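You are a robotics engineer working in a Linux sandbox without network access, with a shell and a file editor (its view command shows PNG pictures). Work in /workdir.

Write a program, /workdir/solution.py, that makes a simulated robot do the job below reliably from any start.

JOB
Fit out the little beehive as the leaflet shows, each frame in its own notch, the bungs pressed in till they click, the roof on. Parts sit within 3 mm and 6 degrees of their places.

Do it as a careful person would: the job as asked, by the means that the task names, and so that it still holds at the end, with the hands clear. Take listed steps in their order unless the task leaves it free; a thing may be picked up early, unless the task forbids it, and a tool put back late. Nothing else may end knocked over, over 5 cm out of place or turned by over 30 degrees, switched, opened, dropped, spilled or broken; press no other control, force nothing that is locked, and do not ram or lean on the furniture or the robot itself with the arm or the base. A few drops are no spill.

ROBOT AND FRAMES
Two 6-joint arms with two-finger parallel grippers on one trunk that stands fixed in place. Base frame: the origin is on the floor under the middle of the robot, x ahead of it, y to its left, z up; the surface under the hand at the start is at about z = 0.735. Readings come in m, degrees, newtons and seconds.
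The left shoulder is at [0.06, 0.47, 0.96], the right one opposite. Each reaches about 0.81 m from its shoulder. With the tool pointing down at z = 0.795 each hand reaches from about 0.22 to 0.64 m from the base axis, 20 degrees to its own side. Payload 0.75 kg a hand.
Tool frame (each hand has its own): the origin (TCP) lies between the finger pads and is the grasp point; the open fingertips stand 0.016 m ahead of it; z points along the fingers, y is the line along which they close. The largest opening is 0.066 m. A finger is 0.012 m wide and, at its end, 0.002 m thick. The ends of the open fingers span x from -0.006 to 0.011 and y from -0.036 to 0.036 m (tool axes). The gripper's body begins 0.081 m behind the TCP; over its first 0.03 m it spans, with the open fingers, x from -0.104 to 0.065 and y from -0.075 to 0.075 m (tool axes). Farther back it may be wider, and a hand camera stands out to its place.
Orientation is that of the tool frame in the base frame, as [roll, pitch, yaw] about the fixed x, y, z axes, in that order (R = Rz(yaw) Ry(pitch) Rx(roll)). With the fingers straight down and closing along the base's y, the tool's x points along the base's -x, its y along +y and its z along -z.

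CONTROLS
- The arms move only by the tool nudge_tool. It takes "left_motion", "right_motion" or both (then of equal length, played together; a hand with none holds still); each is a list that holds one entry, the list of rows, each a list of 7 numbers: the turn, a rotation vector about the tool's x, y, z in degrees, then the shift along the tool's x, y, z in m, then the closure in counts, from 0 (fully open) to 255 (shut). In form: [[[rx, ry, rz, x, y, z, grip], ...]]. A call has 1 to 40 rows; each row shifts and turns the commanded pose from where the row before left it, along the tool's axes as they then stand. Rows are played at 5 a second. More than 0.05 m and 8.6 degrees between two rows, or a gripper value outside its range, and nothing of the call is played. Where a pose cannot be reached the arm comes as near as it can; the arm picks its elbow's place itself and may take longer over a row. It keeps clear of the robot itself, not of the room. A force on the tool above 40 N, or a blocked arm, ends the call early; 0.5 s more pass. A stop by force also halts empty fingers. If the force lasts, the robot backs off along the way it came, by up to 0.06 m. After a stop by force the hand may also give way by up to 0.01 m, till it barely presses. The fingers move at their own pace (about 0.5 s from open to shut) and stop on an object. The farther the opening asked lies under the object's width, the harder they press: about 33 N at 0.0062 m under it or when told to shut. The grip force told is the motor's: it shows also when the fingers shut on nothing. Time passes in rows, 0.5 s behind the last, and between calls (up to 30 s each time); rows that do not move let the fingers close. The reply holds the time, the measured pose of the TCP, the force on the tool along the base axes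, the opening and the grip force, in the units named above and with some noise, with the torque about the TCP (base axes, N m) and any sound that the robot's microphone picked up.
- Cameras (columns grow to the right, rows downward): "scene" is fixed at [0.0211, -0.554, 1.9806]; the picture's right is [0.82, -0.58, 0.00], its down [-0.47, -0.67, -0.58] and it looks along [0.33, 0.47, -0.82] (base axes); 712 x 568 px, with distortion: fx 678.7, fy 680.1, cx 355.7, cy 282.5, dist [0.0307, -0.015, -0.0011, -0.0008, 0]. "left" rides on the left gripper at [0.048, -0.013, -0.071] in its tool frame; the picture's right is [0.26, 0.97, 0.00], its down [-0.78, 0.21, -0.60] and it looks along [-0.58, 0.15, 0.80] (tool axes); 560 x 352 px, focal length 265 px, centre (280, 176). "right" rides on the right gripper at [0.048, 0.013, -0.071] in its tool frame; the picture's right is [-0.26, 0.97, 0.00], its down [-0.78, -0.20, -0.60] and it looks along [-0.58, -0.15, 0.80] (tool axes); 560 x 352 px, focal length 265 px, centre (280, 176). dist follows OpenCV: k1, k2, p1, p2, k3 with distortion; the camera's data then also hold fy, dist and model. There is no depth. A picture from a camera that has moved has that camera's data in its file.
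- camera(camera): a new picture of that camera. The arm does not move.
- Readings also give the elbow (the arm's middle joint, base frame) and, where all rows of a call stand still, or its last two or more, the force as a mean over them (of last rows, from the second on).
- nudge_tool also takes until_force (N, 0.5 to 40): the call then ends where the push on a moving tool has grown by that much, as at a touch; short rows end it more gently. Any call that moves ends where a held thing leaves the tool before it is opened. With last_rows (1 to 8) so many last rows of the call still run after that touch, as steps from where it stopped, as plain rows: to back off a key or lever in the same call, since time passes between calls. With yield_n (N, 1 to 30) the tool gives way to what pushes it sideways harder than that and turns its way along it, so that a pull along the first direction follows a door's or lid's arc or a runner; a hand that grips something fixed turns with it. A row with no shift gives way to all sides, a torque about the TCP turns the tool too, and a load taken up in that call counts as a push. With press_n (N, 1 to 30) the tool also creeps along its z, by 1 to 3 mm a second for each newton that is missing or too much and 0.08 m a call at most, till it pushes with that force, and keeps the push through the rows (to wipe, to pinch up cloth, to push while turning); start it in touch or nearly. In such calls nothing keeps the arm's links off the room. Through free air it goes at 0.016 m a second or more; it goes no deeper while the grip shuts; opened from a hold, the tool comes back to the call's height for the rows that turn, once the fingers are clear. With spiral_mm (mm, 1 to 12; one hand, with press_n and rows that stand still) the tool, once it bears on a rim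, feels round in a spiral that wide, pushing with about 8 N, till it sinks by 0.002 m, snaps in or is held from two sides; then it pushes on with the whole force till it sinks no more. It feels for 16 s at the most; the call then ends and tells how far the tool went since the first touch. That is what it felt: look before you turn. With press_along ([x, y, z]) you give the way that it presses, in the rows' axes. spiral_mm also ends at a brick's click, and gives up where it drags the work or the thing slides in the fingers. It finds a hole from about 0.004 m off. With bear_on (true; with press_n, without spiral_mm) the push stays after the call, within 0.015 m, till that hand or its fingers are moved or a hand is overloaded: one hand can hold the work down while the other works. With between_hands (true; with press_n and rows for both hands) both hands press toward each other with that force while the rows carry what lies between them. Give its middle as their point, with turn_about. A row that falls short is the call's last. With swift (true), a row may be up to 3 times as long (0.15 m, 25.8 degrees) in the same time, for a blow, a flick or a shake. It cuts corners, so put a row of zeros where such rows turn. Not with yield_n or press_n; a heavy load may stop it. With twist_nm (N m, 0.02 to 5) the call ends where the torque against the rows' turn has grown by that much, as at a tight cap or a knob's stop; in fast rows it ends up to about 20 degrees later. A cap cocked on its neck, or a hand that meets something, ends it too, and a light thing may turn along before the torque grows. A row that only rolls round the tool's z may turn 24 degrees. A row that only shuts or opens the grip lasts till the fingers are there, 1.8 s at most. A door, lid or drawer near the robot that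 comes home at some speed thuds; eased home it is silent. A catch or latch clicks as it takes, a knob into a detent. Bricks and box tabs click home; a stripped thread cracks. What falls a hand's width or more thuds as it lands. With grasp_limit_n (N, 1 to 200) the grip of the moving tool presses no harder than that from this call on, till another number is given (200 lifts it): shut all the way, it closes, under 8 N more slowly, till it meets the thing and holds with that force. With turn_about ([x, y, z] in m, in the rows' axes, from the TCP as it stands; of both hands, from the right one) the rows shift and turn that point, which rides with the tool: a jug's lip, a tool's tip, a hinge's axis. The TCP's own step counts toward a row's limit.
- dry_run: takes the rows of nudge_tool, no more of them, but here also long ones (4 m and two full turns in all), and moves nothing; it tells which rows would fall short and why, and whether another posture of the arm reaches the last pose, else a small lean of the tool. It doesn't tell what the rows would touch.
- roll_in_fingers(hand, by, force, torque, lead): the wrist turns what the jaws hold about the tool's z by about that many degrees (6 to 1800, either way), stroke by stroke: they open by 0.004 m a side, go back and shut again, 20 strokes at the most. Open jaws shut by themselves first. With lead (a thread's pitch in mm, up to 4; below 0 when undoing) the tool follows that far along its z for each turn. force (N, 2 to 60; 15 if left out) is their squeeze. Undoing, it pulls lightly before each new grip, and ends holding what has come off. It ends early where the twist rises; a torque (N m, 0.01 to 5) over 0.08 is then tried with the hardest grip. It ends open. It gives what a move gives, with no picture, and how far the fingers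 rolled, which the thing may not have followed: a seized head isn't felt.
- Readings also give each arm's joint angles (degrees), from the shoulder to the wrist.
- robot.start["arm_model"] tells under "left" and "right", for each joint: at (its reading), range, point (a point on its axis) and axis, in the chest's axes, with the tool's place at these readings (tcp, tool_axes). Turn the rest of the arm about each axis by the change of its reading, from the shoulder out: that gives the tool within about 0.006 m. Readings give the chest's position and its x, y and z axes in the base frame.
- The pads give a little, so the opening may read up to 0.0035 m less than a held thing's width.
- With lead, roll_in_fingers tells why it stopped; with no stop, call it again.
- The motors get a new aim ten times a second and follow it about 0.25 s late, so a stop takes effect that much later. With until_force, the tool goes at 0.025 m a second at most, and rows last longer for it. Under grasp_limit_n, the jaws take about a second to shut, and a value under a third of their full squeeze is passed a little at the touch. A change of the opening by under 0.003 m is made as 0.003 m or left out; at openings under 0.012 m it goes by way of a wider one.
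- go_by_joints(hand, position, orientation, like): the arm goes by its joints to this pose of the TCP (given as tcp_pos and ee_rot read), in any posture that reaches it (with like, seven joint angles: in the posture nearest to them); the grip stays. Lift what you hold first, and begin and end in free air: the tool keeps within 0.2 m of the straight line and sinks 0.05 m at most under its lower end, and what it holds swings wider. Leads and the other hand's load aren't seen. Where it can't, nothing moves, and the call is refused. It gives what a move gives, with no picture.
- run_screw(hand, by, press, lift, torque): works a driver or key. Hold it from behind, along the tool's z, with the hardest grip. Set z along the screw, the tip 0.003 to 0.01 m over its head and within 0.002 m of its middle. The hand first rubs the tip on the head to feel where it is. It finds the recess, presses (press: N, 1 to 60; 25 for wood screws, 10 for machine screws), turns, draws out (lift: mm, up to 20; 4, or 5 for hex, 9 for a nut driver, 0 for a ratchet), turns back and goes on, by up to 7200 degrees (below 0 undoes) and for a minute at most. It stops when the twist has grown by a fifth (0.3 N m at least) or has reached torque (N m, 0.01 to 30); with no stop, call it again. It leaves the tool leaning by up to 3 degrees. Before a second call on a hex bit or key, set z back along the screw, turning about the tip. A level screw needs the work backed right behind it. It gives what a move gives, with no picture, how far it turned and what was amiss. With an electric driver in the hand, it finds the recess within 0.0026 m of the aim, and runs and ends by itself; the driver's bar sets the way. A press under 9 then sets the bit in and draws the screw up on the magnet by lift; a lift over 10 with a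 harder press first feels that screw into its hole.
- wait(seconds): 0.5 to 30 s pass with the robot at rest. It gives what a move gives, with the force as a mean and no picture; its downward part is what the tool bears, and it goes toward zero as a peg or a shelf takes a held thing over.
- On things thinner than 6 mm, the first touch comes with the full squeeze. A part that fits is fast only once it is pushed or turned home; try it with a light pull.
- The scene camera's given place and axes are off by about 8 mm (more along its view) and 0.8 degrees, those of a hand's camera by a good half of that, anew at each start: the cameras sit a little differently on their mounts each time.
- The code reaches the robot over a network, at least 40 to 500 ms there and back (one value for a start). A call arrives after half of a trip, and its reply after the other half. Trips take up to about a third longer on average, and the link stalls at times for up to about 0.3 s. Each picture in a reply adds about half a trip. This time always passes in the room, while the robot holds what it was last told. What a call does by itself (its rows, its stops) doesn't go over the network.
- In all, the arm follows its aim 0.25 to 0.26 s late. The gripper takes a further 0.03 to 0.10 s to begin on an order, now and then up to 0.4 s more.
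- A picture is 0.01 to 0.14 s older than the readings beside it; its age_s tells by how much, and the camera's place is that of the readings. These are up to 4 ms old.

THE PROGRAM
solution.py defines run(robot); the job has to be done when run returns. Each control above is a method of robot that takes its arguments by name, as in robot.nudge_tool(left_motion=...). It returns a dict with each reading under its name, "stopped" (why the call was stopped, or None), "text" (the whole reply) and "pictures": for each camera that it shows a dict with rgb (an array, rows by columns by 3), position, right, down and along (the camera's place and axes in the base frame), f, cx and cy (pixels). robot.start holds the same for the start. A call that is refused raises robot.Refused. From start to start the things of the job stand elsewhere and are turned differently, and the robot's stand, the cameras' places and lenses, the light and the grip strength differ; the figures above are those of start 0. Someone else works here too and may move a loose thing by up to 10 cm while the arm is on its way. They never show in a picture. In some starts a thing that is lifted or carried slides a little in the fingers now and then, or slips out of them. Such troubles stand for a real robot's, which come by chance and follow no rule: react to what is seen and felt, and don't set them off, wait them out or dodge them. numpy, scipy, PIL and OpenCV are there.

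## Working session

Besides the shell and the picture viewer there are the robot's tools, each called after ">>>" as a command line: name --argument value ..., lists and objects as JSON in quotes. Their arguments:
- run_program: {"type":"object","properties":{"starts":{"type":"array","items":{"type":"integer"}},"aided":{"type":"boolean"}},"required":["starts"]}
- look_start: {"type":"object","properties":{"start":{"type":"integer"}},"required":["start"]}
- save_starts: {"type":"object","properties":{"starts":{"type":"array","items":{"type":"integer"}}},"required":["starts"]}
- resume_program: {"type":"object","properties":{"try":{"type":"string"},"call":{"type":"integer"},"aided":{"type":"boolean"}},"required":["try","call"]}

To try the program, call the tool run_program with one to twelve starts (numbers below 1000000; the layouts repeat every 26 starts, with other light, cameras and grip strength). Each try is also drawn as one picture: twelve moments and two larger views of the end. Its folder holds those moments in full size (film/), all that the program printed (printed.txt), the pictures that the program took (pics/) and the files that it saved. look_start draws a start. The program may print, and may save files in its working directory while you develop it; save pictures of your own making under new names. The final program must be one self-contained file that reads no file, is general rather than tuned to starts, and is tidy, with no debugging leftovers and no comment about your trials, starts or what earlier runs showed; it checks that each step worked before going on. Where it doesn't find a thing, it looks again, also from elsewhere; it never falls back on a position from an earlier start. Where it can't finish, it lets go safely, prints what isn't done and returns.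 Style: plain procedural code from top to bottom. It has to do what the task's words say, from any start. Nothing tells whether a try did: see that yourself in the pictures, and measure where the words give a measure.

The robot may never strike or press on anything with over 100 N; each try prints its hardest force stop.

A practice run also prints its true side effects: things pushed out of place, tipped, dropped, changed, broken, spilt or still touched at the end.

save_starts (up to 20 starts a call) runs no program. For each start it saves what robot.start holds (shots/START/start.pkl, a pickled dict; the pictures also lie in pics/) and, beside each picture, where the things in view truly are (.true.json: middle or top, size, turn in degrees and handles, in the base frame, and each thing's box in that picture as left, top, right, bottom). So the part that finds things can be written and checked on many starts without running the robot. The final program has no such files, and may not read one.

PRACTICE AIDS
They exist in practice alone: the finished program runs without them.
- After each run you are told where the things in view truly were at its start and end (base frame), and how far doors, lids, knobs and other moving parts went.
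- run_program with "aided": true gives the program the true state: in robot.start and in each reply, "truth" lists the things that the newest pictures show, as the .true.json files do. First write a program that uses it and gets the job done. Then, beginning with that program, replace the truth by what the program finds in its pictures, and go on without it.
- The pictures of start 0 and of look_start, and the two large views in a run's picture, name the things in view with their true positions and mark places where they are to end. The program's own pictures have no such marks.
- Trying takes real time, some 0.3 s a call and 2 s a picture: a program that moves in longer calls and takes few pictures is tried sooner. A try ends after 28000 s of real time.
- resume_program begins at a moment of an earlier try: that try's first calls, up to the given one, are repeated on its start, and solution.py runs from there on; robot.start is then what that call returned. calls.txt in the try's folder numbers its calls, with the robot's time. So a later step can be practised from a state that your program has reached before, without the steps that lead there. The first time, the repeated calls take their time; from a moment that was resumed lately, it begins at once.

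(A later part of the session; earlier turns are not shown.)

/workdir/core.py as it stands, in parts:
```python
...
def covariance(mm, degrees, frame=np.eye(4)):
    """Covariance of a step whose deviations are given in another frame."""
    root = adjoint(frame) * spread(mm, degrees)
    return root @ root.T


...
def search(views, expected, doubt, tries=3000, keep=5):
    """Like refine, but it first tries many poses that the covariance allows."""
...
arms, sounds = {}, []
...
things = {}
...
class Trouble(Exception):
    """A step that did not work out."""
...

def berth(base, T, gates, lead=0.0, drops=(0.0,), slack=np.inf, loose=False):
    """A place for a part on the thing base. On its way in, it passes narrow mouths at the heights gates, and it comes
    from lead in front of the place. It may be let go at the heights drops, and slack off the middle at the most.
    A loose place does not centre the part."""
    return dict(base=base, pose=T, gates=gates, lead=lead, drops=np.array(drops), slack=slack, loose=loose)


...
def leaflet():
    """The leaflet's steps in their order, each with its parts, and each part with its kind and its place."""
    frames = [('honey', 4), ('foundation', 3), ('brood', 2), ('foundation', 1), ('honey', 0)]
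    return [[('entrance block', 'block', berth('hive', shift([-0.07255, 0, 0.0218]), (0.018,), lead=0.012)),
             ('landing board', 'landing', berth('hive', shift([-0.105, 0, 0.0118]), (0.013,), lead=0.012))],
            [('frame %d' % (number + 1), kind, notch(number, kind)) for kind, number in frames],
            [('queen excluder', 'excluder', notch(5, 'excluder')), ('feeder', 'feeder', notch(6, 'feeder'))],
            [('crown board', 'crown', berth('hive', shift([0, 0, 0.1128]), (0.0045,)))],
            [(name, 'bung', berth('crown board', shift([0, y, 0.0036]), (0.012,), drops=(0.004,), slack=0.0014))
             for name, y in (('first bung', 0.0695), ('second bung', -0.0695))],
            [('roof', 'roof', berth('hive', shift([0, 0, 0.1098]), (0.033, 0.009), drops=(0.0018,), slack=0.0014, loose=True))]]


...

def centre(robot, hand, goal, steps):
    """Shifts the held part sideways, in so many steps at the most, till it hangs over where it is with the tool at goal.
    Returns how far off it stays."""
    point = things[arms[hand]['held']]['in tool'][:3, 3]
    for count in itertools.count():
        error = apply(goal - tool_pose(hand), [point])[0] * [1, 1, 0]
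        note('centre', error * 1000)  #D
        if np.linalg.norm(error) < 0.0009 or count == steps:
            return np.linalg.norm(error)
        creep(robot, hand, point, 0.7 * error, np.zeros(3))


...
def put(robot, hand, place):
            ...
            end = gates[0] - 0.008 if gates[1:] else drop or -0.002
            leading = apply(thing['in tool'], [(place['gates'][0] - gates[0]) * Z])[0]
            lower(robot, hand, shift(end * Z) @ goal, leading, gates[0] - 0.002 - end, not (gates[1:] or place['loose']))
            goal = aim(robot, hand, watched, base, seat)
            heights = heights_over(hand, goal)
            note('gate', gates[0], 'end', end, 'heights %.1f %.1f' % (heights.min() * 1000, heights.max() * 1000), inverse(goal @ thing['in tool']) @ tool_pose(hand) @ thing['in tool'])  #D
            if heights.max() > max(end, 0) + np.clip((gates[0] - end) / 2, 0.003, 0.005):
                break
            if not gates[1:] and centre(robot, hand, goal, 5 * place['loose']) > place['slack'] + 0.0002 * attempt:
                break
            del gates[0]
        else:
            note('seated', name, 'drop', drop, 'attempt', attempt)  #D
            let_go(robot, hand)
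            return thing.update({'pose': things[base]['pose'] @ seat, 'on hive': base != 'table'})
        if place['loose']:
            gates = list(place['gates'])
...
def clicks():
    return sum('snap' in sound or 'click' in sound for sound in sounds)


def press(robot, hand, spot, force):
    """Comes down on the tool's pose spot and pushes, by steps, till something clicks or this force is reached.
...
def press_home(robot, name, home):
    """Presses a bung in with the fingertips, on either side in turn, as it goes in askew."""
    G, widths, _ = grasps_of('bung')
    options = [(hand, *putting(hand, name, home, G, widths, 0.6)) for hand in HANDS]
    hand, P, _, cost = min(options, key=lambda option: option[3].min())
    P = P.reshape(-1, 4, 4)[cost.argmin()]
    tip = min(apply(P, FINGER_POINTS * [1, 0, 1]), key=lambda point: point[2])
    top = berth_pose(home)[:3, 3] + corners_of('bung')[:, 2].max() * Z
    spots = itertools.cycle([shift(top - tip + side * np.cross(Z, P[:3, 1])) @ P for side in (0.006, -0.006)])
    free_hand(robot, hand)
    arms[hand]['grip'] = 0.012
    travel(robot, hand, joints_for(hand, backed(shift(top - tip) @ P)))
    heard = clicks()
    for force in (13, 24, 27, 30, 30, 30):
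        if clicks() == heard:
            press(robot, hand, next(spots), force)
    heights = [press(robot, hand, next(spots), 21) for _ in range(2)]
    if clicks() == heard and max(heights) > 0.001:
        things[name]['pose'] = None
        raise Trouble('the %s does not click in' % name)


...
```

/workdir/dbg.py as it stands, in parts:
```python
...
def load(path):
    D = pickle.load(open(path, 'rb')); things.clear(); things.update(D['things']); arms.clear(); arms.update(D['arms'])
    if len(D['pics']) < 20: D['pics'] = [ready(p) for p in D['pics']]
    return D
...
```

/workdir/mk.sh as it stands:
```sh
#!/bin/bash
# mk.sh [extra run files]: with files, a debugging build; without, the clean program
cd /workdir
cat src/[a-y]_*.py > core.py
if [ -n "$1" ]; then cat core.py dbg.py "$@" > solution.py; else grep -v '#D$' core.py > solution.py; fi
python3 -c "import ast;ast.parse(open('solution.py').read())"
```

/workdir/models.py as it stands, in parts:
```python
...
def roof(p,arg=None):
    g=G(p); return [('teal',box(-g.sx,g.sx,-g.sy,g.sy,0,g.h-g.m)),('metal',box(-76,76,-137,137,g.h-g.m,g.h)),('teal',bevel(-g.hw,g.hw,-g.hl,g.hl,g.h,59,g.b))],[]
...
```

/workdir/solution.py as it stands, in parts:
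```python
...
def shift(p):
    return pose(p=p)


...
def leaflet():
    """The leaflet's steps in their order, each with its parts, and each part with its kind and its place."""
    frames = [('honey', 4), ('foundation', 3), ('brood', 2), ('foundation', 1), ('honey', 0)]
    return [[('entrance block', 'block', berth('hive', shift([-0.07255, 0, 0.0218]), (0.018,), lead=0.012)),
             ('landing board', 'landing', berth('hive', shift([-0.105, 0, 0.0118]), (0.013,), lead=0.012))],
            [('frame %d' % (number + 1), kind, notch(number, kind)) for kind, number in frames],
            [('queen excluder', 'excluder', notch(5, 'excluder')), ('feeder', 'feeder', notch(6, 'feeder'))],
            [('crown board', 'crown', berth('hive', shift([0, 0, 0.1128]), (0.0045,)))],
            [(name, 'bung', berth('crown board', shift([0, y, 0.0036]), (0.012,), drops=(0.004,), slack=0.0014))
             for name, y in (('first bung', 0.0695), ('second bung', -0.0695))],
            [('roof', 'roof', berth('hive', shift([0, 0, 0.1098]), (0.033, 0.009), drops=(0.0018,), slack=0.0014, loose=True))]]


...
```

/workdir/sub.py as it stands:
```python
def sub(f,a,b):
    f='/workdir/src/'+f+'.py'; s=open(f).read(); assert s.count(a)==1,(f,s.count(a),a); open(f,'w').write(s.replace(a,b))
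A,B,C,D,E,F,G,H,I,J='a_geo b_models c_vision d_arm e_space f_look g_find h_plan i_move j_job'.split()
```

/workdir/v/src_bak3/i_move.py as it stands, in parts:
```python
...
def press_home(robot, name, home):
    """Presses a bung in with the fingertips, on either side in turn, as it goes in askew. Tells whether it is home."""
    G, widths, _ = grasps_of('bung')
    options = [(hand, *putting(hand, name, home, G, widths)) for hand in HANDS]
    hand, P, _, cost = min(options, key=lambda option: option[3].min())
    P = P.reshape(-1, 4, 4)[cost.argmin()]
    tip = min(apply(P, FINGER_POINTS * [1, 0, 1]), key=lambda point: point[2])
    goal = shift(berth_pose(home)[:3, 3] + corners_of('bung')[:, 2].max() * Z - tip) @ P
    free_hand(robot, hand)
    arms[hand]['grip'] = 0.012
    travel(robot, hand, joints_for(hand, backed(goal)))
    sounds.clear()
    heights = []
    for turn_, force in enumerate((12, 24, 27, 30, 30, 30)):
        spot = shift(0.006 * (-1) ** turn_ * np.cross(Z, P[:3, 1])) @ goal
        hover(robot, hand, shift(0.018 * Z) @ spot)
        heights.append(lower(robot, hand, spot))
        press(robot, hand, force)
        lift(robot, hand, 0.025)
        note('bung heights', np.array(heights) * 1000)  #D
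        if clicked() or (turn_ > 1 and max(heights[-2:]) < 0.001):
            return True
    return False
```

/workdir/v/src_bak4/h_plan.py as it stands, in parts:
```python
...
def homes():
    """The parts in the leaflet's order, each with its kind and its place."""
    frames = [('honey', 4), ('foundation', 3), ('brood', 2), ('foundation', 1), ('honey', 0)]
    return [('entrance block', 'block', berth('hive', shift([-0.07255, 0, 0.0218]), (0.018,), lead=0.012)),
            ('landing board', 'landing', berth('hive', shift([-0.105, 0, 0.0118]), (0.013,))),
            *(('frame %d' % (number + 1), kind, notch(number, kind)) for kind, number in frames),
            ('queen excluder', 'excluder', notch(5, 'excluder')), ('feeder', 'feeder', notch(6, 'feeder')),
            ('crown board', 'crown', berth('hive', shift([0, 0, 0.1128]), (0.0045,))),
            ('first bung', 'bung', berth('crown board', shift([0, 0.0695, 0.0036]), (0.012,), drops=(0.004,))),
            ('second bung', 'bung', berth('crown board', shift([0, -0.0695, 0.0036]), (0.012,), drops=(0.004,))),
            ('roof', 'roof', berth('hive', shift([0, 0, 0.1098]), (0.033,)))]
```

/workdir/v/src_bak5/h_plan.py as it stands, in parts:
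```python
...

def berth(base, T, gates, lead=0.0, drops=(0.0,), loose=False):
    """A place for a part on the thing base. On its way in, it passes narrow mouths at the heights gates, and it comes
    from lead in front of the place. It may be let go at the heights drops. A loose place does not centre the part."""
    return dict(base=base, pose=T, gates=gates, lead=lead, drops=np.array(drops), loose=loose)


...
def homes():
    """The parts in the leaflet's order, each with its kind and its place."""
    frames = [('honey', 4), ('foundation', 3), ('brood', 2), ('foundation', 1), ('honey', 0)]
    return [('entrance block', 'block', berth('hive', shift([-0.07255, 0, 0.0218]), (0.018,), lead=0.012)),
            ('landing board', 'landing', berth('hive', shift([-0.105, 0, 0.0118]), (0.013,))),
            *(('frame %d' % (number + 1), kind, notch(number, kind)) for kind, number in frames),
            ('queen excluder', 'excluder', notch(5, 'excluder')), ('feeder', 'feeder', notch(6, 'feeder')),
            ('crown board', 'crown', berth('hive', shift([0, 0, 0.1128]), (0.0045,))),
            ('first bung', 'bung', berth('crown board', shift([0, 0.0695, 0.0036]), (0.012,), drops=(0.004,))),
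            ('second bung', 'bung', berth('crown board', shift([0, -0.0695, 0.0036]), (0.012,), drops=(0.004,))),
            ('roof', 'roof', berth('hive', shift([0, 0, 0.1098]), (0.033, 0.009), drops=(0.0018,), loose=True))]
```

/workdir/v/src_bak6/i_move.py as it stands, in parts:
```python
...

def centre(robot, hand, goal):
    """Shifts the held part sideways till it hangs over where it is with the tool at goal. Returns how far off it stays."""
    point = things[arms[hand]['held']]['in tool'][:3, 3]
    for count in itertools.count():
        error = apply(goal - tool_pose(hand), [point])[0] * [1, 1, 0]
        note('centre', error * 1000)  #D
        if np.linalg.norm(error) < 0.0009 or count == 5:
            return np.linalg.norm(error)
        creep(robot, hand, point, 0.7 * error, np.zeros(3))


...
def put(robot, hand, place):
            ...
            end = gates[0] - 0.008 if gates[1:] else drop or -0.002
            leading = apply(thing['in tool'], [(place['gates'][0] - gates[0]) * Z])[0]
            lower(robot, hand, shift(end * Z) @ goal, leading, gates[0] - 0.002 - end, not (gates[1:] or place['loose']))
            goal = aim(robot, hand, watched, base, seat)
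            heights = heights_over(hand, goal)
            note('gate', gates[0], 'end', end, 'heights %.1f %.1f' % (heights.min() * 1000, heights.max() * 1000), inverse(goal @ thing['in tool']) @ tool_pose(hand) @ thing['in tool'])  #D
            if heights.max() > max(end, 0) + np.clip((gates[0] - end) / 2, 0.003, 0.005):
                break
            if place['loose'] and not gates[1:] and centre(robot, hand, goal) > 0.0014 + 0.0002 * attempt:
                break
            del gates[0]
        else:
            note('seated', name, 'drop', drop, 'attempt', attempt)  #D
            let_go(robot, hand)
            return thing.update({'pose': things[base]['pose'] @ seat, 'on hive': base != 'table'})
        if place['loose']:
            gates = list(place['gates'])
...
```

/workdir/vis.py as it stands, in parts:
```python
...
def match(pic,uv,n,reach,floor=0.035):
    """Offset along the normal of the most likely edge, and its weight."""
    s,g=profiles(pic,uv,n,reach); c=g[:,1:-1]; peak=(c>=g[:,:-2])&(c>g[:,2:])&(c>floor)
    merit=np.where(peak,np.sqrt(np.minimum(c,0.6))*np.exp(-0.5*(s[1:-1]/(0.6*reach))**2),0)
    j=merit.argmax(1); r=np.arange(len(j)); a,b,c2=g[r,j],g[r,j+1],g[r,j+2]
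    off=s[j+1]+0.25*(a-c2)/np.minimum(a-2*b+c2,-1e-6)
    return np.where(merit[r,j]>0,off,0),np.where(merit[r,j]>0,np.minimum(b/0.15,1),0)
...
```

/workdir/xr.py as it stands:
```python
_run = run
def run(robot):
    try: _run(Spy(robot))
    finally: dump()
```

```bash
cd /workdir && cat > t91.py <<'EOF'
import sys
exec(open('core.py').read()); exec(open('dbg.py').read())
D=load('runs/047_start105/log.pkl')
for l in D['log']:
    if 994<l['call']<1014:
        r=l['r']; print(l['call'],list(l['k']),len(list(l['k'].values())[0][0]),np.array(r['right_tcp_pos'])*1000,r['right_joint angles'],r['right_wrist_force'],r['left_wrist_force'],r['left_tcp_pos'],'cmd',l['before']['right'][1])
ims=[]
for p in D['pics']:
    if 1006<p['call']<1009: ims.append(p['rgb'][::-1,::-1,::-1])
D=load('runs/047_start111/log.pkl')
for p in D['pics']:
    if 819<p['call']<825: ims.append(p['rgb'][::-1,::-1,::-1]); print(p['call'],[(t['centre'],t['tilt']) for t in p['truth'] if 'crown' in t['name'] or 'bung' in t['name']])
cv2.imwrite('v/m.png',np.vstack([np.hstack(ims[k:k+2]) for k in (0,2,4)]))
EOF
python3 t91.py
```

```text
995 ['right_motion'] 1 [550.8  23.5 912.5] [33.3, 59.1, 0.0, 40.5, 60.0, 55.5, 98.7] [-15.3, -11.1, -1.3] [0.4, -1.4, 3.1] [0.4127, 0.0312, 0.9759] cmd [33.33 57.84 40.3  59.66 55.4  99.1 ]
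996 ['right_motion'] 1 [551.9  24.7 910.9] [33.3, 59.6, 0.0, 40.3, 60.9, 55.3, 97.7] [-5.2, -3.9, 0.8] [-0.6, -1.4, 2.6] [0.4127, 0.0312, 0.9759] cmd [33.3  58.39 40.35 60.57 55.19 98.23]
997 ['right_motion'] 1 [552.3  24.6 910.1] [33.2, 59.6, 0.0, 40.6, 61.6, 55.0, 96.8] [5.0, 1.6, 0.8] [0.1, -0.2, 3.6] [0.4127, 0.0312, 0.9759] cmd [33.26 58.89 40.39 61.44 54.91 97.34]
998 ['right_motion'] 1 [552.1  24.5 906.6] [33.1, 60.0, 0.0, 40.7, 62.2, 55.2, 96.5] [-5.4, -3.5, 1.9] [0.3, -0.6, 3.3] [0.4127, 0.0312, 0.9759] cmd [33.17 59.16 40.72 62.14 54.89 96.56]
999 ['right_motion'] 1 [552.2  24.5 906.4] [33.1, 60.0, 0.0, 40.7, 62.4, 55.2, 96.2] [-7.3, -5.9, 1.1] [0.8, -1.2, 2.4] [0.4127, 0.0312, 0.9759] cmd [33.09 59.31 41.17 62.76 54.94 95.88]
1000 ['right_motion'] 1 [551.5  23.9 904.9] [33.0, 60.1, 0.0, 41.4, 63.6, 55.2, 95.0] [6.5, 2.9, 1.9] [-0.7, -0.9, 3.2] [0.4127, 0.0312, 0.9759] cmd [33.03 59.39 41.56 63.26 54.96 95.24]
1001 ['right_motion'] 1 [551.4  23.8 904.4] [33.0, 60.1, 0.0, 41.5, 63.8, 55.1, 94.7] [4.7, 1.5, 1.5] [0.4, -1.2, 3.4] [0.4127, 0.0312, 0.9759] cmd [32.97 59.45 41.97 63.73 54.97 94.65]
1002 ['right_motion'] 1 [550.9  23.1 900.2] [32.9, 60.1, 0.0, 42.3, 64.6, 54.9, 93.5] [8.7, 4.5, 1.0] [0.7, -0.7, 3.2] [0.4127, 0.0312, 0.9759] cmd [32.94 59.52 42.28 64.01 54.88 94.21]
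1003 ['right_motion'] 1 [550.4  22.6 899.1] [32.9, 60.1, 0.0, 42.6, 64.7, 54.8, 93.2] [6.3, 2.6, 2.7] [0.0, -0.3, 3.8] [0.4127, 0.0312, 0.9759] cmd [32.92 59.57 42.57 64.27 54.77 93.82]
1004 ['right_motion'] 1 [550.4  22.5 899.1] [32.9, 60.1, 0.0, 42.6, 64.7, 54.8, 93.1] [-6.4, -5.7, 2.8] [-0.3, -1.4, 3.4] [0.4127, 0.0312, 0.9759] cmd [32.94 59.67 42.74 64.49 54.59 93.53]
1005 ['right_motion'] 1 [550.6  22.6 898.9] [32.9, 60.1, 0.0, 42.6, 64.7, 54.7, 93.1] [-15.9, -14.2, 5.3] [-0.5, -1.3, 3.0] [0.4127, 0.0312, 0.9759] cmd [32.98 59.87 42.79 64.73 54.33 93.26]
1006 ['right_motion'] 1 [551.2  23.  898.1] [32.8, 60.2, 0.0, 42.5, 65.0, 54.7, 92.8] [-10.9, -10.9, 5.9] [0.0, -1.1, 2.6] [0.4127, 0.0312, 0.9759] cmd [33.02 60.08 42.84 64.97 54.06 93.01]
1009 ['right_motion'] 9 [552.2  24.  912.5] [32.9, 60.3, 0.0, 39.0, 61.8, 56.7, 98.6] [13.2, 8.3, -14.0] [0.7, -1.6, 3.9] [0.4127, 0.0312, 0.9759] cmd [33.06 60.26 42.93 65.21 53.82 92.74]
1010 ['right_motion'] 1 [552.9  23.5 914.1] [32.8, 60.3, 0.0, 38.8, 61.8, 56.8, 98.2] [3.9, 1.8, -0.1] [0.8, -1.4, -0.1] [0.4129, 0.031, 0.9766] cmd [32.97 53.93 38.86 61.89 56.63 98.45]
1012 ['right_motion'] 5 [553.8  23.3 925.3] [32.9, 60.2, 0.0, 36.3, 59.5, 58.3, 101.9] [-0.8, 0.0, -7.7] [1.9, -1.6, 1.8] [0.413, 0.031, 0.9766] cmd [32.83 58.12 38.43 61.81 56.71 98.23]
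1013 ['right_motion'] 1 [553.4  24.8 939.5] [32.9, 59.1, 0.0, 36.5, 60.3, 58.3, 101.1] [21.3, 11.8, -5.1] [1.2, -1.8, 0.2] [0.413, 0.031, 0.9766] cmd [ 32.85  55.34  35.99  60.15  58.13 101.37]
820 [([0.555, -0.035, 0.872], 0), ([0.553, -0.105, 0.877], 1), ([0.556, 0.035, 0.871], 0)]
821 [([0.555, -0.035, 0.872], 0), ([0.553, -0.105, 0.877], 1), ([0.556, 0.035, 0.871], 0)]
823 [([0.555, -0.035, 0.881], 4), ([0.553, -0.105, 0.893], 1), ([0.556, 0.035, 0.875], 4)]
824 [([0.555, -0.035, 0.882], 4), ([0.553, -0.105, 0.893], 1), ([0.556, 0.035, 0.875], 4)]
```

View /workdir/v/m.png

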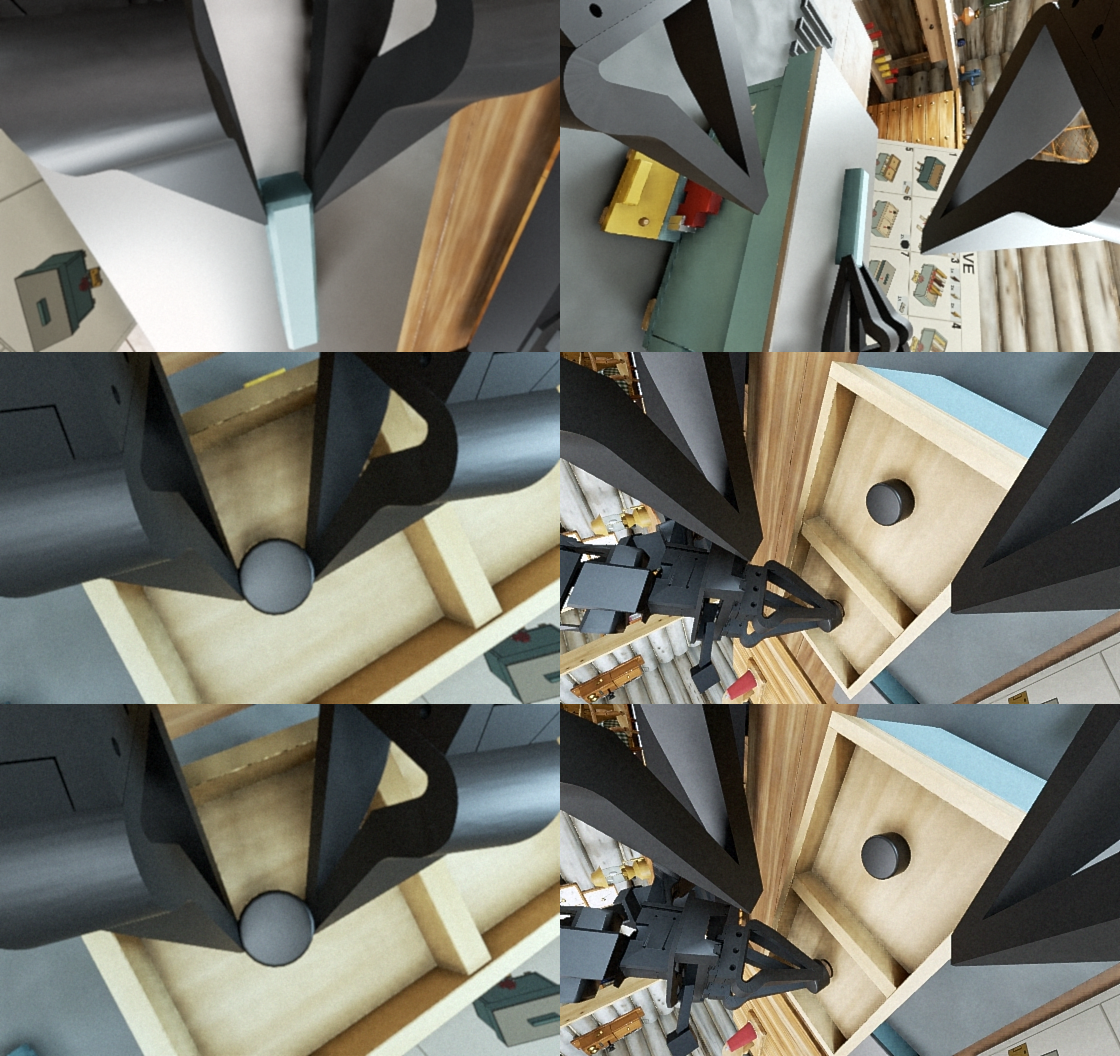

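```bash
cd /workdir && cat > t92.py <<'EOF'
import sys,re,glob,pickle,os,numpy as np
np.set_printoptions(precision=1,suppress=True,linewidth=220)
rows=[];roof=[]
for d in sorted(sum((glob.glob('runs/'+a+'*') for a in sys.argv[1:]),[])):
    L=open(d+'/notes.txt').read().split('\n')
    P={p['call']:p['truth'] for p in pickle.load(open(d+'/log.pkl','rb'))['pics']} if os.path.exists(d+'/log.pkl') else {}
    for i,l in enumerate(L):
        m=re.match(r'\[(\d+) .*gate (0.012|0.009) end \S+ heights (\S+) (\S+) \[(.*)\]',l)
        if not m: continue
        c=int(m.group(1)); v=np.array(m.group(5).split(),float); T=P.get(c) or []
        if m.group(2)=='0.009':
            roof.append('%s %d h %s %s xy %s true %s | %s %s'%(d[5:],c,m.group(3),m.group(4),v[:2],[(t['centre'][2],t['tilt']) for t in T if 'roof' in t['name']],L[i-4].split('|')[-1],'seated' if any('seated' in x for x in L[i:i+8]) else 'RETRY')); continue
        cr=[t for t in T if 'crown' in t['name']]; b=[t for t in T if 'bung' in t['name'] and t['centre'][2]>.873]
        tr=''
        if cr and b:
            a=np.radians((cr[0]['yaw']+180)%180-90); R=np.array([[np.cos(a),np.sin(a),0],[-np.sin(a),np.cos(a),0],[0,0,1]])
            e=R@(np.array(b[0]['centre'])-cr[0]['centre'])*1000; e[1]-=np.sign(e[1])*69.5; e[2]+=1; tr='%s tilt %d'%(e,b[0]['tilt'])
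        seated=any('seated' in x for x in L[i:i+3]); pr=''
        if seated:
            for x in L[i:]:
                if '] press' in x: pr+='S' if 'snap' in x else '-'
                if 'TROUBLE' in x: pr+='T'
                if 'CHECKPOINT' in x: break
        else:
            nxt=[P[k] for k in sorted(P) if k>c][:2]; pr='RETRY '+str([t['centre'][2] for T in nxt for t in T if 'crown' in t['name']])
        rows.append((np.hypot(*v[:2]),'%s %d off %.1f h %s %s tilt %.0f true %s %s'%(d[5:],c,np.hypot(*v[:2]),m.group(3),m.group(4),np.hypot(*v[3:5]),tr,pr)))
rows.sort()
import collections
for lo,hi in ((0,.5),(.5,1),(1,1.4),(1.4,9)): print(lo,hi,collections.Counter(r[1].split()[-1].find('S')+1 for r in rows if lo<=r[0]<hi and 'RETRY' not in r[1]))
for r in rows:
    if r[0]>1.25 or 'RETRY' in r[1] or r[1].split()[-1].find('S')>3: print(r[1])
print('\n'.join(r for r in roof if 'true []' not in r or 'RETRY' in r))
EOF
python3 t92.py 037 040 041 043 046 047
```

```text
0 0.5 Counter({3: 29, 2: 10, 0: 3, 6: 1})
0.5 1 Counter({3: 35, 2: 12, 0: 3, 4: 1})
1 1.4 Counter({3: 16, 2: 7, 0: 2, 5: 1})
1.4 9 Counter({3: 7, 2: 3, 0: 2})
047_start111 862 off 0.0 h 5.1 5.2 tilt 0 true [0.2 0.5 6. ] tilt 4 -----S--
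043_start48 668 off 1.3 h 5.7 6.1 tilt 1 true  --S--
047_start108 741 off 1.3 h 4.1 6.3 tilt 4 true [-1.   0.5  5. ] tilt 2 --S--
046_start116 873 off 1.3 h 5.1 5.3 tilt 0 true [0.2 0.5 6. ] tilt 5 ----S--
040_start34 762 off 1.3 h 4.4 4.7 tilt 1 true  -----
043_start79 735 off 1.3 h 4.7 5.2 tilt 1 true  -----
037_start23 1060 off 1.3 h 4.4 4.7 tilt 1 true  --S--
040_start44 764 off 1.4 h 4.3 6.3 tilt 4 true  --S--
046_start103 814 off 1.4 h 4.9 5.3 tilt 1 true [-0.2  0.5  6. ] tilt 2 --S--
047_start105 901 off 1.4 h 4.8 5.3 tilt 1 true [-0.2 -0.5  6. ] tilt 2 -S--
043_start82 713 off 1.4 h 4.1 5.9 tilt 4 true  RETRY []
041_start54 815 off 1.5 h 4.5 6.2 tilt 3 true  --S--
040_start31 685 off 1.5 h 4.5 4.8 tilt 1 true  --S--
037_start21 874 off 1.5 h 6.1 6.2 tilt 0 true  --S--
041_start58 813 off 1.5 h 4.7 6.6 tilt 4 true  --S--
047_start111 840 off 1.6 h 5.1 5.5 tilt 1 true [-1.8 -0.5  6. ] tilt 5 RETRY [0.881, 0.881]
043_start83 686 off 1.6 h 3.8 6.2 tilt 5 true  RETRY []
047_start117 864 off 1.6 h 5.8 6.3 tilt 1 true [-1.2  1.5  7. ] tilt 6 RETRY [0.879, 0.879]
041_start42 786 off 1.7 h 5.1 5.7 tilt 1 true  ----------------TTTTTTTTTTTTTTTTTTTTTTTTTTTT
046_start88 694 off 1.7 h 4.5 5.1 tilt 1 true [ 0.2 -0.5  6. ] tilt 5 RETRY [0.872, 0.872]
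046_start100 914 off 1.8 h 5.2 5.4 tilt 0 true [ 0.3 -1.6  6. ] tilt 4 RETRY [0.872, 0.872]
037_start14 668 off 1.9 h 6.3 6.5 tilt 1 true  ---
047_start111 821 off 1.9 h 4.8 7.1 tilt 5 true [-0.8 -0.5  6. ] tilt 1 RETRY [0.881, 0.882]
037_start10 841 off 1.9 h 2.9 5.2 tilt 5 true  -S--
041_start55 896 off 1.9 h 4.3 4.5 tilt 0 true  --S--
046_start100 903 off 1.9 h 2.9 5.4 tilt 5 true [ 0.3 -0.6  5. ] tilt 2 RETRY [0.872, 0.872]
037_start8 903 off 2.0 h 6.3 6.8 tilt 1 true  --S--
041_start65 766 off 2.1 h 5.7 5.9 tilt 0 true  --S--
041_start61 768 off 2.4 h 5.7 5.9 tilt 0 true  -S--
046_start106 685 off 2.6 h 4.9 5.2 tilt 1 true [ 3.  -2.5  7. ] tilt 5 RETRY [0.872, 0.872]
037_start8 1006 off 3.0 h 5.9 6.1 tilt 0 true  -S--
037_start14 845 h 1.0 2.5 xy [-1.7 -0.7] true [] |  -1.0 -0.9 -0.4 r0.2 o4 f3 (9) RETRY
040_start30 953 h -0.6 2.5 xy [-0.9 -1. ] true [] |  -0.4 -1.2 0.1 r0.9 o7 f5 (12) RETRY
040_start30 1005 h 7.6 9.3 xy [ 2.6 -0.8] true [] | [1005 1789s] HIVE MOVED [ 2.2  1.3  0.   0.   0.  -1.1] RETRY
043_start83 903 h 0.0 3.6 xy [-0.7  1.7] true [] |  -0.6 -1.1 -0.3 r0.9 o8 f3 (12) RETRY
043_start89 895 h 1.5 2.7 xy [ 0.2 -1. ] true [] |  -0.3 -0.8 -0.3 r1.0 o5 f2 (11) RETRY
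046_start100 1037 h 0.9 5.2 xy [ 0.6 -1.4] true [(0.886, 1)] |  -0.9 -1.3 0.1 r1.1 o12 f4 (13) RETRY
046_start100 1062 h 1.2 4.0 xy [-0.5 -1.9] true [(0.885, 1)] |  -1.1 -1.2 -0.7 r0.5 o4 f4 (9) seated
046_start101 1003 h 0.4 2.0 xy [1.2 1.3] true [(0.884, 0)] |  -0.9 -1.2 0.7 r0.2 o7 f5 (11) seated
046_start102 933 h -0.2 2.3 xy [-0.1  0.9] true [(0.884, 0)] |  0.3 -1.2 0.2 r1.0 o2 f5 (10) seated
046_start103 937 h 1.7 2.2 xy [-0.1 -0.8] true [(0.885, 0)] |  -0.7 -0.7 -0.2 r0.5 o7 f1 (11) seated
046_start104 1022 h 1.4 3.7 xy [ 0.5 -0.7] true [(0.886, 1)] |  0.0 0.3 -0.5 r0.9 o6 f1 (10) seated
046_start106 901 h 0.3 3.7 xy [ 1.1 -0. ] true [(0.885, 0)] |  -0.7 -0.7 0.1 r0.4 o5 f4 (11) seated
046_start109 882 h 1.9 3.2 xy [ 0.3 -1.2] true [(0.885, 1)] |  0.0 -0.7 -0.4 r0.7 o5 f2 (11) seated
046_start110 1307 h 0.5 2.0 xy [-1.1  0.7] true [(0.884, 0)] |  1.1 -0.5 -0.1 r0.6 o2 f4 (10) seated
046_start112 899 h 0.4 1.4 xy [0.6 0.6] true [(0.884, 0)] |  -0.3 -0.9 0.5 r0.5 o4 f6 (11) seated
046_start116 1020 h -0.0 4.8 xy [-0.4 -1. ] true [(0.885, 0)] |  -0.4 -0.1 -0.6 r0.8 o9 f6 (13) seated
046_start121 882 h 1.9 3.1 xy [ 0.5 -1.2] true [(0.885, 1)] |  0.5 -1.1 -0.3 r0.7 o10 f2 (12) seated
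046_start88 940 h 0.3 4.0 xy [1.1 1.8] true [(0.885, 0)] |  -0.2 -1.1 -0.3 r0.7 o11 f3 (13) RETRY
046_start88 968 h 0.5 3.6 xy [1.2 2. ] true [(0.885, 0)] |  -0.9 -1.0 -0.1 r0.3 o6 f6 (11) RETRY
046_start88 993 h 0.7 3.9 xy [0.9 0.7] true [(0.885, 0)] |  -0.3 0.3 -0.4 r0.8 o1 f3 (9) seated
047_start105 1008 h 3.4 5.5 xy [-1.1  0. ] true [(0.887, 1)] |  -0.3 0.3 -1.7 r1.0 o15 f6 (13) RETRY
047_start105 1041 h 1.4 2.8 xy [-1.2 -1. ] true [(0.885, 0)] |  0.5 -0.3 0.9 r0.5 o7 f0 (10) seated
047_start107 1002 h 1.7 4.0 xy [-0.7  0. ] true [(0.885, 1)] |  -0.2 -0.4 -0.5 r0.2 o6 f2 (12) seated
047_start108 950 h -0.8 4.2 xy [-2.  -2.1] true [(0.884, 0)] |  -0.7 -1.2 0.1 r1.0 o7 f3 (11) seated
047_start111 1037 h 2.0 3.7 xy [ 0.4 -0.8] true [(0.885, 1)] |  -0.5 -1.1 -0.4 r0.8 o5 f4 (11) seated
047_start113 897 h 2.3 2.4 xy [1.6 0.9] true [(0.886, 1)] |  -0.9 -1.1 -0.3 r0.3 o7 f1 (11) seated
047_start115 904 h 0.6 2.0 xy [-0.9 -0.3] true [(0.884, 0)] |  -0.9 -1.1 -0.4 r0.4 o5 f4 (9) seated
047_start117 996 h 0.8 4.2 xy [ 0.8 -0.1] true [(0.885, 0)] |  0.8 -1.2 0.1 r0.7 o2 f1 (10) seated
047_start118 899 h 0.5 2.9 xy [-1.2 -0.3] true [(0.884, 0)] |  -1.4 -0.8 0.8 r0.7 o8 f5 (13) seated
047_start122 912 h 0.9 3.7 xy [-0.2 -0.3] true [(0.886, 0)] |  -1.1 -0.6 -0.7 r0.3 o3 f0 (9) seated
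047_start123 929 h 1.0 2.8 xy [-0.3  1.1] true [(0.885, 0)] |  0.4 0.5 0.3 r0.7 o4 f1 (10) seated
047_start124 974 h 0.6 2.1 xy [ 0.5 -0.3] true [(0.884, 0)] |  -0.9 -0.3 0.5 r0.7 o5 f5 (11) seated
047_start125 951 h 0.9 2.7 xy [-0.8 -0.6] true [(0.885, 0)] |  -1.3 -0.4 -0.5 r0.6 o10 f2 (13) seated
```

```bash
cd /workdir && python3 - <<'EOF'
from sub import *
sub(H,'''def berth(base, T, gates, lead=0.0, drops=(0.0,), slack=np.inf, loose=False):
    """A place for a part on the thing base. On its way in, it passes narrow mouths at the heights gates, and it comes
    from lead in front of the place. It may be let go at the heights drops, and slack off the middle at the most.
    A loose place does not centre the part."""
    return dict(base=base, pose=T, gates=gates, lead=lead, drops=np.array(drops), slack=slack, loose=loose)
''','''def berth(base, T, gates, lead=0.0, drops=(0.0,), loose=False):
    """A place for a part on the thing base. On its way in, it passes narrow mouths at the heights gates, and it comes
    from lead in front of the place. It may be let go at the heights drops. A loose place does not centre the part."""
    return dict(base=base, pose=T, gates=gates, lead=lead, drops=np.array(drops), loose=loose)
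''')
sub(H,"drops=(0.004,), slack=0.0014))","drops=(0.004,)))")
sub(H,"drops=(0.0018,), slack=0.0014, loose=True","drops=(0.0018,), loose=True")
sub(I,'''def centre(robot, hand, goal, steps):
    """Shifts the held part sideways, in so many steps at the most, till it hangs over where it is with the tool at goal.
    Returns how far off it stays."""''','''def centre(robot, hand, goal):
    """Shifts the held part sideways till it hangs over where it is with the tool at goal. Returns how far off it stays."""''')
sub(I,"or count == steps:","or count == 5:")
sub(I,"if not gates[1:] and centre(robot, hand, goal, 5 * place['loose']) > place['slack'] + 0.0002 * attempt:","if place['loose'] and not gates[1:] and centre(robot, hand, goal) > 0.0014 + 0.0002 * attempt:")
sub(I,'''    heard = clicks()
    for force in (13, 24, 27, 30, 30, 30):
        if clicks() == heard:
            press(robot, hand, next(spots), force)
    heights = [press(robot, hand, next(spots), 21) for _ in range(2)]
    if clicks() == heard and max(heights) > 0.001:
        things[name]['pose'] = None
        raise Trouble('the %s does not click in' % name)
''','''    for force in (13, 24, 27, 30, 30, 30, 30, 30):
        if not clicks():
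            press(robot, hand, next(spots), force)
    if not clicks():
        things[name]['doubt'] = covariance(3, 10)
        raise Trouble('the %s does not click in' % name)
    for _ in range(2):
        press(robot, hand, next(spots), 21)
    sounds.clear()
''')
EOF
grep -n "sounds\|clicks" src/*; for s in 107 108; do awk '/PLAN landing/{p=1} /seated landing/{p=0} p' runs/047_start$s/notes.txt | grep -v "base score" | cut -c1-280; done; grep -ho "heard[^,]*" runs/047_start105/calls.txt | sort | uniq -c; python3 - <<'EOF'
import pickle,glob,collections
C=collections.Counter()
for f in glob.glob('/workdir/runs/04[567]*/log.pkl'):
    L=pickle.load(open(f,'rb'))['log']; h=[str(l['r'].get('heard')) for l in L if l['r'].get('heard')]; C.update(h); print(f[14:-8],h)
print(C)
EOF
```

```text
src/d_arm.py:12:arms, sounds = {}, []
src/d_arm.py:75:    sounds.append(str(reply.get('heard')))
src/i_move.py:284:def clicks():
src/i_move.py:285:    return sum('snap' in sound or 'click' in sound for sound in sounds)
src/i_move.py:289:    """Comes down on the tool's pose spot and pushes, by steps, till something clicks or this force is reached.
src/i_move.py:291:    arm, heard = arms[hand], clicks()
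src/i_move.py:299:        if not free or clicks() > heard or arm['force'][2] > force or np.linalg.norm(arm['force']) > 33:
src/i_move.py:301:    note('press', force, arm['force'], sounds[-1], 'height %.1f' % (height * 1000))  #D
src/i_move.py:319:        if not clicks():
src/i_move.py:321:    if not clicks():
src/i_move.py:326:    sounds.clear()
[100 340s] PLAN landing board right 3.609 (1, 0) [ 455.4 -458.2  767.7 -180.   -31.2 -135.4] True
[103 352s] before landing board score 0.71 n 215 strain 0.3 at [ 438.8 -474.5  744.3   -0.    -1.1 -135.5] [-0.5 -0.  -0.6 -0.   0.2 -0.1] opening 0.058
   lower 2.4 0.2 -12.7 r0.3 o0 f3 | 1.0 1.1 -8.7 r0.5 o0 f2 | 1.4 0.8 -4.7 r0.5 o0 f4 | 0.5 0.1 -1.9 r0.8 o0 f4 | -1.2 -0.6 0.1 r1.3 o0 f2 (5)
[109 360s] closed 0.035 0.036
[111 361s] held landing board 1 score 0.69 n 172 [ 1.5  0.2  1.  -0.3  0.4  0.5] width 35.0 
[111 361s] way grade 2 24
[113 374s] watch 94 [ 507.6  138.6 1003.1  126.3  -10.4  -33.1]
[117 387s] held landing board 2 score 0.78 n 295 [ 0.1 -0.4  0.3 -0.7  0.1  0.1] width 35.0 
   lower 2.7 0.3 -25.8 r0.3 o0 f3 | 1.3 1.0 -20.6 r0.5 o0 f4 | 1.1 -0.3 -15.8 r0.9 o0 f3 | -0.1 -0.5 -15.0 r0.8 o1 f2 | -0.7 -0.3 -13.5 r0.8 o2 f2 | -0.7 -0.2 -13.0 r0.7 o3 f4 | -1.0 -0.2 -13.0 r0.5 o6 f6 | -1.1 -0.4 -13.0 r0.5 o7 f7 (8)
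[127 396s] held landing board 2 score 0.82 n 293 [ 0.1 -0.1 -0.2 -0.2 -0.2  0.1] width 35.0 
[127 396s] gate 0.013 end -0.002 heights 10.6 11.1 [ 0.7  0.  10.9  0.2  0.2  0. ]
[130 398s] held landing board 2 score 0.84 n 288 [ 0.   0.  -0.1 -0.1  0.3  0. ] width 35.0 
   lower 0.5 -1.8 -28.5 r0.2 o0 f2 | 0.8 -0.7 -24.3 r0.4 o0 f3 | 1.0 -0.9 -20.3 r0.6 o0 f3 | 0.9 -0.3 -15.7 r0.5 o0 f3 | -0.1 0.4 -14.1 r0.6 o0 f4 | -0.1 0.5 -13.1 r0.6 o1 f4 | -0.2 0.4 -13.1 r0.6 o2 f5 | -0.3 0.4 -12.8 r0.5 o4 f7 (8)
[140 406s] held landing board 2 score 0.82 n 295 [ 0.1 -0.  -0.1 -0.1  0.2  0.1] width 35.0 
[140 406s] gate 0.013 end -0.002 heights 10.4 11.0 [ 0.4 -0.7 10.7  0.3 -0.3  0.1]
[143 408s] held landing board 2 score 0.82 n 298 [-0.  -0.   0.1 -0.1  0.4  0. ] width 35.0 
   lower 2.2 1.2 -25.7 r0.4 o0 f2 | 2.9 2.3 -18.9 r0.5 o0 f3 | 1.4 -0.8 -16.1 r1.1 o0 f4 | 0.0 -0.3 -14.2 r1.1 o0 f2 | -1.0 0.5 -13.2 r1.0 o1 f4 | -1.0 0.5 -13.0 r0.9 o2 f5 | -1.0 0.3 -12.9 r1.0 o4 f6 (7)
[152 415s] held landing board 2 score 0.82 n 295 [ 0.   0.  -0.2 -0.1  0.1  0. ] width 35.0 
[152 415s] gate 0.013 end -0.002 heights 10.3 11.2 [ 0.4 -0.4 10.8  0.4 -0.4  0.7]
[155 417s] held landing board 2 score 0.80 n 297 [ 0.  -0.   0.1  0.  -0.   0.1] width 35.0 
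   lower 1.9 -0.6 -25.9 r0.3 o0 f3 | 2.1 -0.1 -21.9 r0.5 o0 f3 | -0.3 -1.6 -18.5 r0.7 o0 f3 | -0.3 -0.5 -16.4 r0.3 o1 f3 | -0.5 0.3 -14.6 r0.3 o2 f3 | -0.6 0.5 -13.0 r0.3 o2 f3 | -0.9 0.5 -12.8 r0.2 o5 f6 | -0.3 0.2 -10.8 r0.4 o6 f8 (8)
[165 425s] held landing board 2 score 0.72 n 297 [ 0.4  0.1 -0.2 -0.4  1.7  0.4] width 35.0 
[165 425s] gate 0.013 end -0.002 heights 8.8 10.0 [ 0.5  0.7  9.4 -0.1 -1.6 -0.2]
[168 428s] held landing board 2 score 0.77 n 294 [-0.2 -0.1  0.1 -0.   1.1 -0.1] width 35.0 
   lower -0.1 1.6 -26.9 r0.3 o0 f2 | 0.6 1.5 -22.0 r0.4 o0 f3 | -0.4 0.7 -12.7 r0.4 o2 f3 | 0.1 0.4 -11.1 r0.4 o3 f3 | -0.1 -0.2 -7.5 r0.4 o3 f4 | -0.1 -0.1 -5.1 r0.5 o3 f3 | -0.5 -0.8 -3.3 r0.5 o4 f4 | -0.9 -1.0 -3.3 r0.6 o7 f10 (11)
[181 438s] held landing board 2 score 0.79 n 269 [-0.2 -0.  -0.1 -0.   0.5 -0. ] width 35.0 
[181 438s] gate 0.013 end -0.002 heights 0.7 1.5 [-0.   0.7  1.1  0.3 -0.5  0.4]
[181 438s] centre [ 0.04 -0.72 -0.  ]
[100 330s] PLAN landing board right 3.939 (1, 0) [ 279.  -402.2  757.8  179.6  -36.   161.8] True
[102 333s] before landing board score 0.80 n 232 strain 0.4 at [ 256.3 -394.2  735.    -0.2   -0.4  161.5] [-0.3 -0.3 -0.6  0.1  0.6 -0.1] opening 0.058
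   lower 2.2 -0.9 -12.7 r0.3 o0 f3 | 0.9 -0.5 -8.2 r0.4 o0 f3 | -0.2 -0.2 -4.9 r1.0 o0 f3 | 0.4 0.1 -2.1 r0.9 o0 f3 | 0.3 -0.3 -0.9 r1.1 o1 f4 | 0.5 -0.6 0.3 r1.0 o1 f3 (6)
[109 341s] closed 0.035 0.036
[111 342s] held landing board 1 score 0.87 n 181 [-0.8 -0.3 -0.8  0.3  0.1 -0. ] width 35.0 
[111 342s] way grade 2 24
[113 358s] watch 112 [482.6 217.9 996.6 122.1   9.5  -2.4]
[117 370s] held landing board 2 score 0.86 n 261 [-0.   0.1  0.   0.2  0.4  0.1] width 35.0 
   lower 0.8 -0.6 -27.5 r0.3 o0 f3 | 1.1 0.5 -22.0 r0.5 o0 f3 | 0.7 2.7 -15.9 r1.1 o0 f4 | -0.4 0.6 -14.2 r0.8 o0 f4 | -0.5 -0.3 -14.1 r0.4 o2 f6 | -0.6 -0.8 -14.1 r0.4 o3 f5 | -0.8 -1.2 -14.3 r0.5 o5 f6 | -0.7 -1.5 -13.6 r0.5 o6 f9 (8)
[127 378s] held landing board 2 score 0.88 n 273 [ 0.   0.2 -0.3 -0.3 -0.   0. ] width 35.0 
[127 378s] gate 0.013 end -0.002 heights 11.7 12.0 [ 0.8  0.9 11.9 -0.1 -0.3 -0. ]
[130 380s] held landing board 2 score 0.89 n 266 [-0.  -0.1  0.1 -0.2  0.3 -0. ] width 35.0 
   lower -0.7 -0.8 -27.9 r0.2 o0 f2 | 0.8 0.2 -23.3 r0.4 o0 f3 | -0.3 -1.1 -14.0 r0.6 o1 f3 | -0.6 -0.8 -13.7 r0.4 o3 f4 | -0.5 -0.6 -13.6 r0.4 o4 f4 | -0.4 -0.2 -13.5 r0.3 o5 f3 | -0.4 -0.2 -13.5 r0.3 o7 f6 | -0.4 -0.2 -13.4 r0.2 o8 f6 (10)
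[142 389s] held landing board 2 score 0.89 n 273 [-0.1  0.1  0.1 -0.2 -1.6 -0.1] width 34.8 
[142 389s] gate 0.013 end -0.002 heights 10.1 11.3 [ 0.6 -0.8 10.7 -0.1  1.4  0.1]
[145 391s] held landing board 2 score 0.86 n 256 [ 0.2 -0.3  0.  -0.2  2.9 -0.2] width 34.8 
   lower 3.1 0.5 -25.1 r0.2 o0 f3 | 3.6 2.7 -18.3 r0.6 o0 f3 | -0.7 -1.4 -18.0 r1.0 o3 f2 | -0.9 -0.8 -15.5 r0.9 o3 f3 | -0.9 -1.2 -15.5 r1.0 o5 f5 | 0.2 -0.5 -12.6 r0.8 o4 f4 | 0.1 -0.4 -12.5 r0.7 o7 f6 | -0.0 -0.7 -12.3 r0.7 o9 f7 (8)
[155 398s] held landing board 2 score 0.87 n 263 [ 0.   0.1 -0.1 -0.2  0.5 -0. ] width 35.0 
[155 398s] gate 0.013 end -0.002 heights 9.9 10.8 [ 0.5  0.1 10.4  0.2 -0.9  0.3]
[158 400s] held landing board 2 score 0.85 n 260 [-0.  -0.1  0.2 -0.1  0.5  0. ] width 34.8 
   lower 0.3 0.9 -28.8 r0.2 o0 f3 | 0.8 0.0 -22.7 r0.3 o0 f2 | 1.3 -0.7 -18.1 r0.6 o0 f4 | 0.9 -1.2 -16.7 r0.6 o1 f2 | -0.8 -0.1 -14.4 r0.4 o1 f4 | -0.8 -0.1 -14.3 r0.4 o3 f5 | -0.9 -0.1 -14.4 r0.4 o5 f4 | -0.6 -0.0 -13.6 r0.4 o5 f8 (8)
[168 408s] held landing board 2 score 0.84 n 258 [ 0.   0.1 -0.2 -0.2  0.5  0. ] width 35.0 
[168 408s] gate 0.013 end -0.002 heights 11.7 12.3 [ 1.   0.8 12.  -0.1 -0.8  0.2]
[171 410s] held landing board 2 score 0.85 n 254 [ 0.  -0.   0.  -0.1  0.2  0. ] width 34.8 
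   lower 1.9 -0.6 -25.6 r0.2 o0 f3 | 2.0 0.6 -18.8 r0.5 o0 f2 | -0.9 -0.1 -12.1 r0.5 o2 f3 | -0.6 -0.1 -10.8 r0.7 o4 f3 | -0.6 -0.1 -9.4 r0.8 o5 f4 | -0.3 -0.2 -6.7 r0.9 o6 f5 | -0.7 -0.3 -3.8 r0.9 o6 f4 | -0.6 -0.2 -2.6 r0.8 o7 f7 (11)
[184 420s] held landing board 2 score 0.86 n 240 [ 0.  -0.  -0.1 -0.  -0.1  0. ] width 34.8 
[184 420s] gate 0.013 end -0.002 heights 0.5 0.9 [-0.5 -0.9  0.7  0.3  0.   0.6]
[184 420s] centre [ 0.49  0.88 -0.  ]
046_start101 ['snap', 'snap']
047_start123 ['snap', 'snap']
047_start105 ['snap', 'snap']
047_start125 ['thud', 'snap', 'snap']
047_start117 ['snap', 'snap']
045_start11 ['thud', 'thud', 'thud', 'snap']
045_start1 ['thud', 'thud', 'snap', 'snap', 'thud']
047_start124 ['snap', 'snap']
045_start5 ['thud', 'thud', 'thud', 'snap', 'thud']
047_start111 ['snap', 'snap']
046_start106 ['snap', 'snap']
045_start17 ['thud', 'thud', 'thud', 'thud', 'snap']
045_start3 ['thud', 'thud', 'thud', 'thud', 'thud', 'thud', 'snap', 'thud']
046_start88 ['snap', 'snap']
047_start107 ['snap', 'snap']
047_start113 ['snap', 'snap']
046_start102 ['snap', 'snap']
046_start109 ['snap', 'snap']
046_start104 ['snap', 'snap']
047_start122 ['snap', 'snap']
045_start0 ['thud', 'thud']
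047_start115 ['snap', 'snap']
046_start116 ['snap', 'snap']
045_start12 ['thud', 'thud', 'thud', 'thud', 'snap', 'snap']
045_start7 ['thud', 'thud', 'thud', 'snap', 'thud', 'snap']
047_start118 ['snap', 'snap']
046_start100 ['snap', 'snap']
046_start121 ['snap', 'snap']
046_start112 ['snap', 'snap']
046_start110 ['thud', 'snap', 'snap']
047_start108 ['snap', 'snap']
046_start103 ['snap', 'snap']
Counter({'snap': 58, 'thud': 33})
```

```bash
cd /workdir && python3 - <<'EOF'
from sub import *
sub(I,'''    for force in (13, 24, 27, 30, 30, 30, 30, 30):
        if not clicks():
            press(robot, hand, next(spots), force)
    if not clicks():
        things[name]['doubt'] = covariance(3, 10)
        raise Trouble('the %s does not click in' % name)
''','''    heights = []
    for force in (13, 24, 27, 30, 30, 30, 30, 30):
        if not clicks():
            heights.append(press(robot, hand, next(spots), force))
    if not clicks() and max(heights) > 0.0015:
        things[name]['pose'] = None
        raise Trouble('the %s does not click in' % name)
''')
sub(I,'''    """Presses a bung in with the fingertips, on either side in turn, as it goes in askew."""''','''    """Presses a bung in with the fingertips, on either side in turn, as it goes in askew. It is home once it has
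    clicked, or if it was fully down from the first touch on."""''')
EOF
./mk.sh xr.py; grep -h "gate 0.013\|gate 0.018" runs/04[0-7]*/notes.txt | grep -v "^$" | python3 -c "
import sys,re,numpy as np
np.set_printoptions(precision=2,suppress=True)
R={}
for l in sys.stdin:
    m=re.search(r'gate (\S+) end \S+ heights (\S+) (\S+) \[(.*)\]',l); R.setdefault(m.group(1),[]).append([float(m.group(2)),float(m.group(3))]+list(map(float,m.group(4).split())))
for k,v in R.items():
    v=np.array(v); ok=v[:,1]<5
    print(k,len(v),ok.sum(),'ok mean',v[ok].mean(0),'sd',v[ok].std(0)); print('   blocked mean',v[~ok].mean(0),'sd',v[~ok].std(0))
"

```

```text
0.018 106 68 ok mean [-0.05  0.25  0.15 -0.01  0.11 -0.02 -0.19  0.07] sd [0.85 0.77 1.02 0.46 0.78 0.28 1.22 0.88]
   blocked mean [14.82 15.21 -0.23 -0.35 15.01 -0.13  0.17 -0.07] sd [3.93 4.07 0.56 0.92 3.99 0.47 0.38 0.72]
0.013 128 66 ok mean [ 0.31  0.98  0.16  0.2   0.64  0.17 -0.21  0.35] sd [0.48 0.86 0.31 0.51 0.61 0.26 1.05 0.32]
   blocked mean [10.09 11.16  0.53  0.28 10.63  0.17 -0.98  0.33] sd [1.72 1.63 0.34 0.69 1.53 0.26 1.95 0.34]
```

```bash
cd /workdir && python3 - <<'EOF'
from sub import *
sub(H,"shift([-0.105, 0, 0.0118])","shift([-0.1055, 0, 0.0118])")
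EOF
./mk.sh && grep -n "note(\|trace\|TRACE\|checkpoint\|open(" solution.py; awk 'length>130' solution.py; wc -l solution.py; python3 -c "import solution"; python3 -m pyflakes solution.py 2>&1 | head; cp -r src v/src_bak10
```

```text
1003:        if len(kept) < count and all(np.linalg.norm(T[:3, 3] - U[:3, 3]) > 0.012 or np.trace(T[:3, :3].T @ U[:3, :3]) < 2.8
1899 solution.py
python3.13: No module named pyflakes
```

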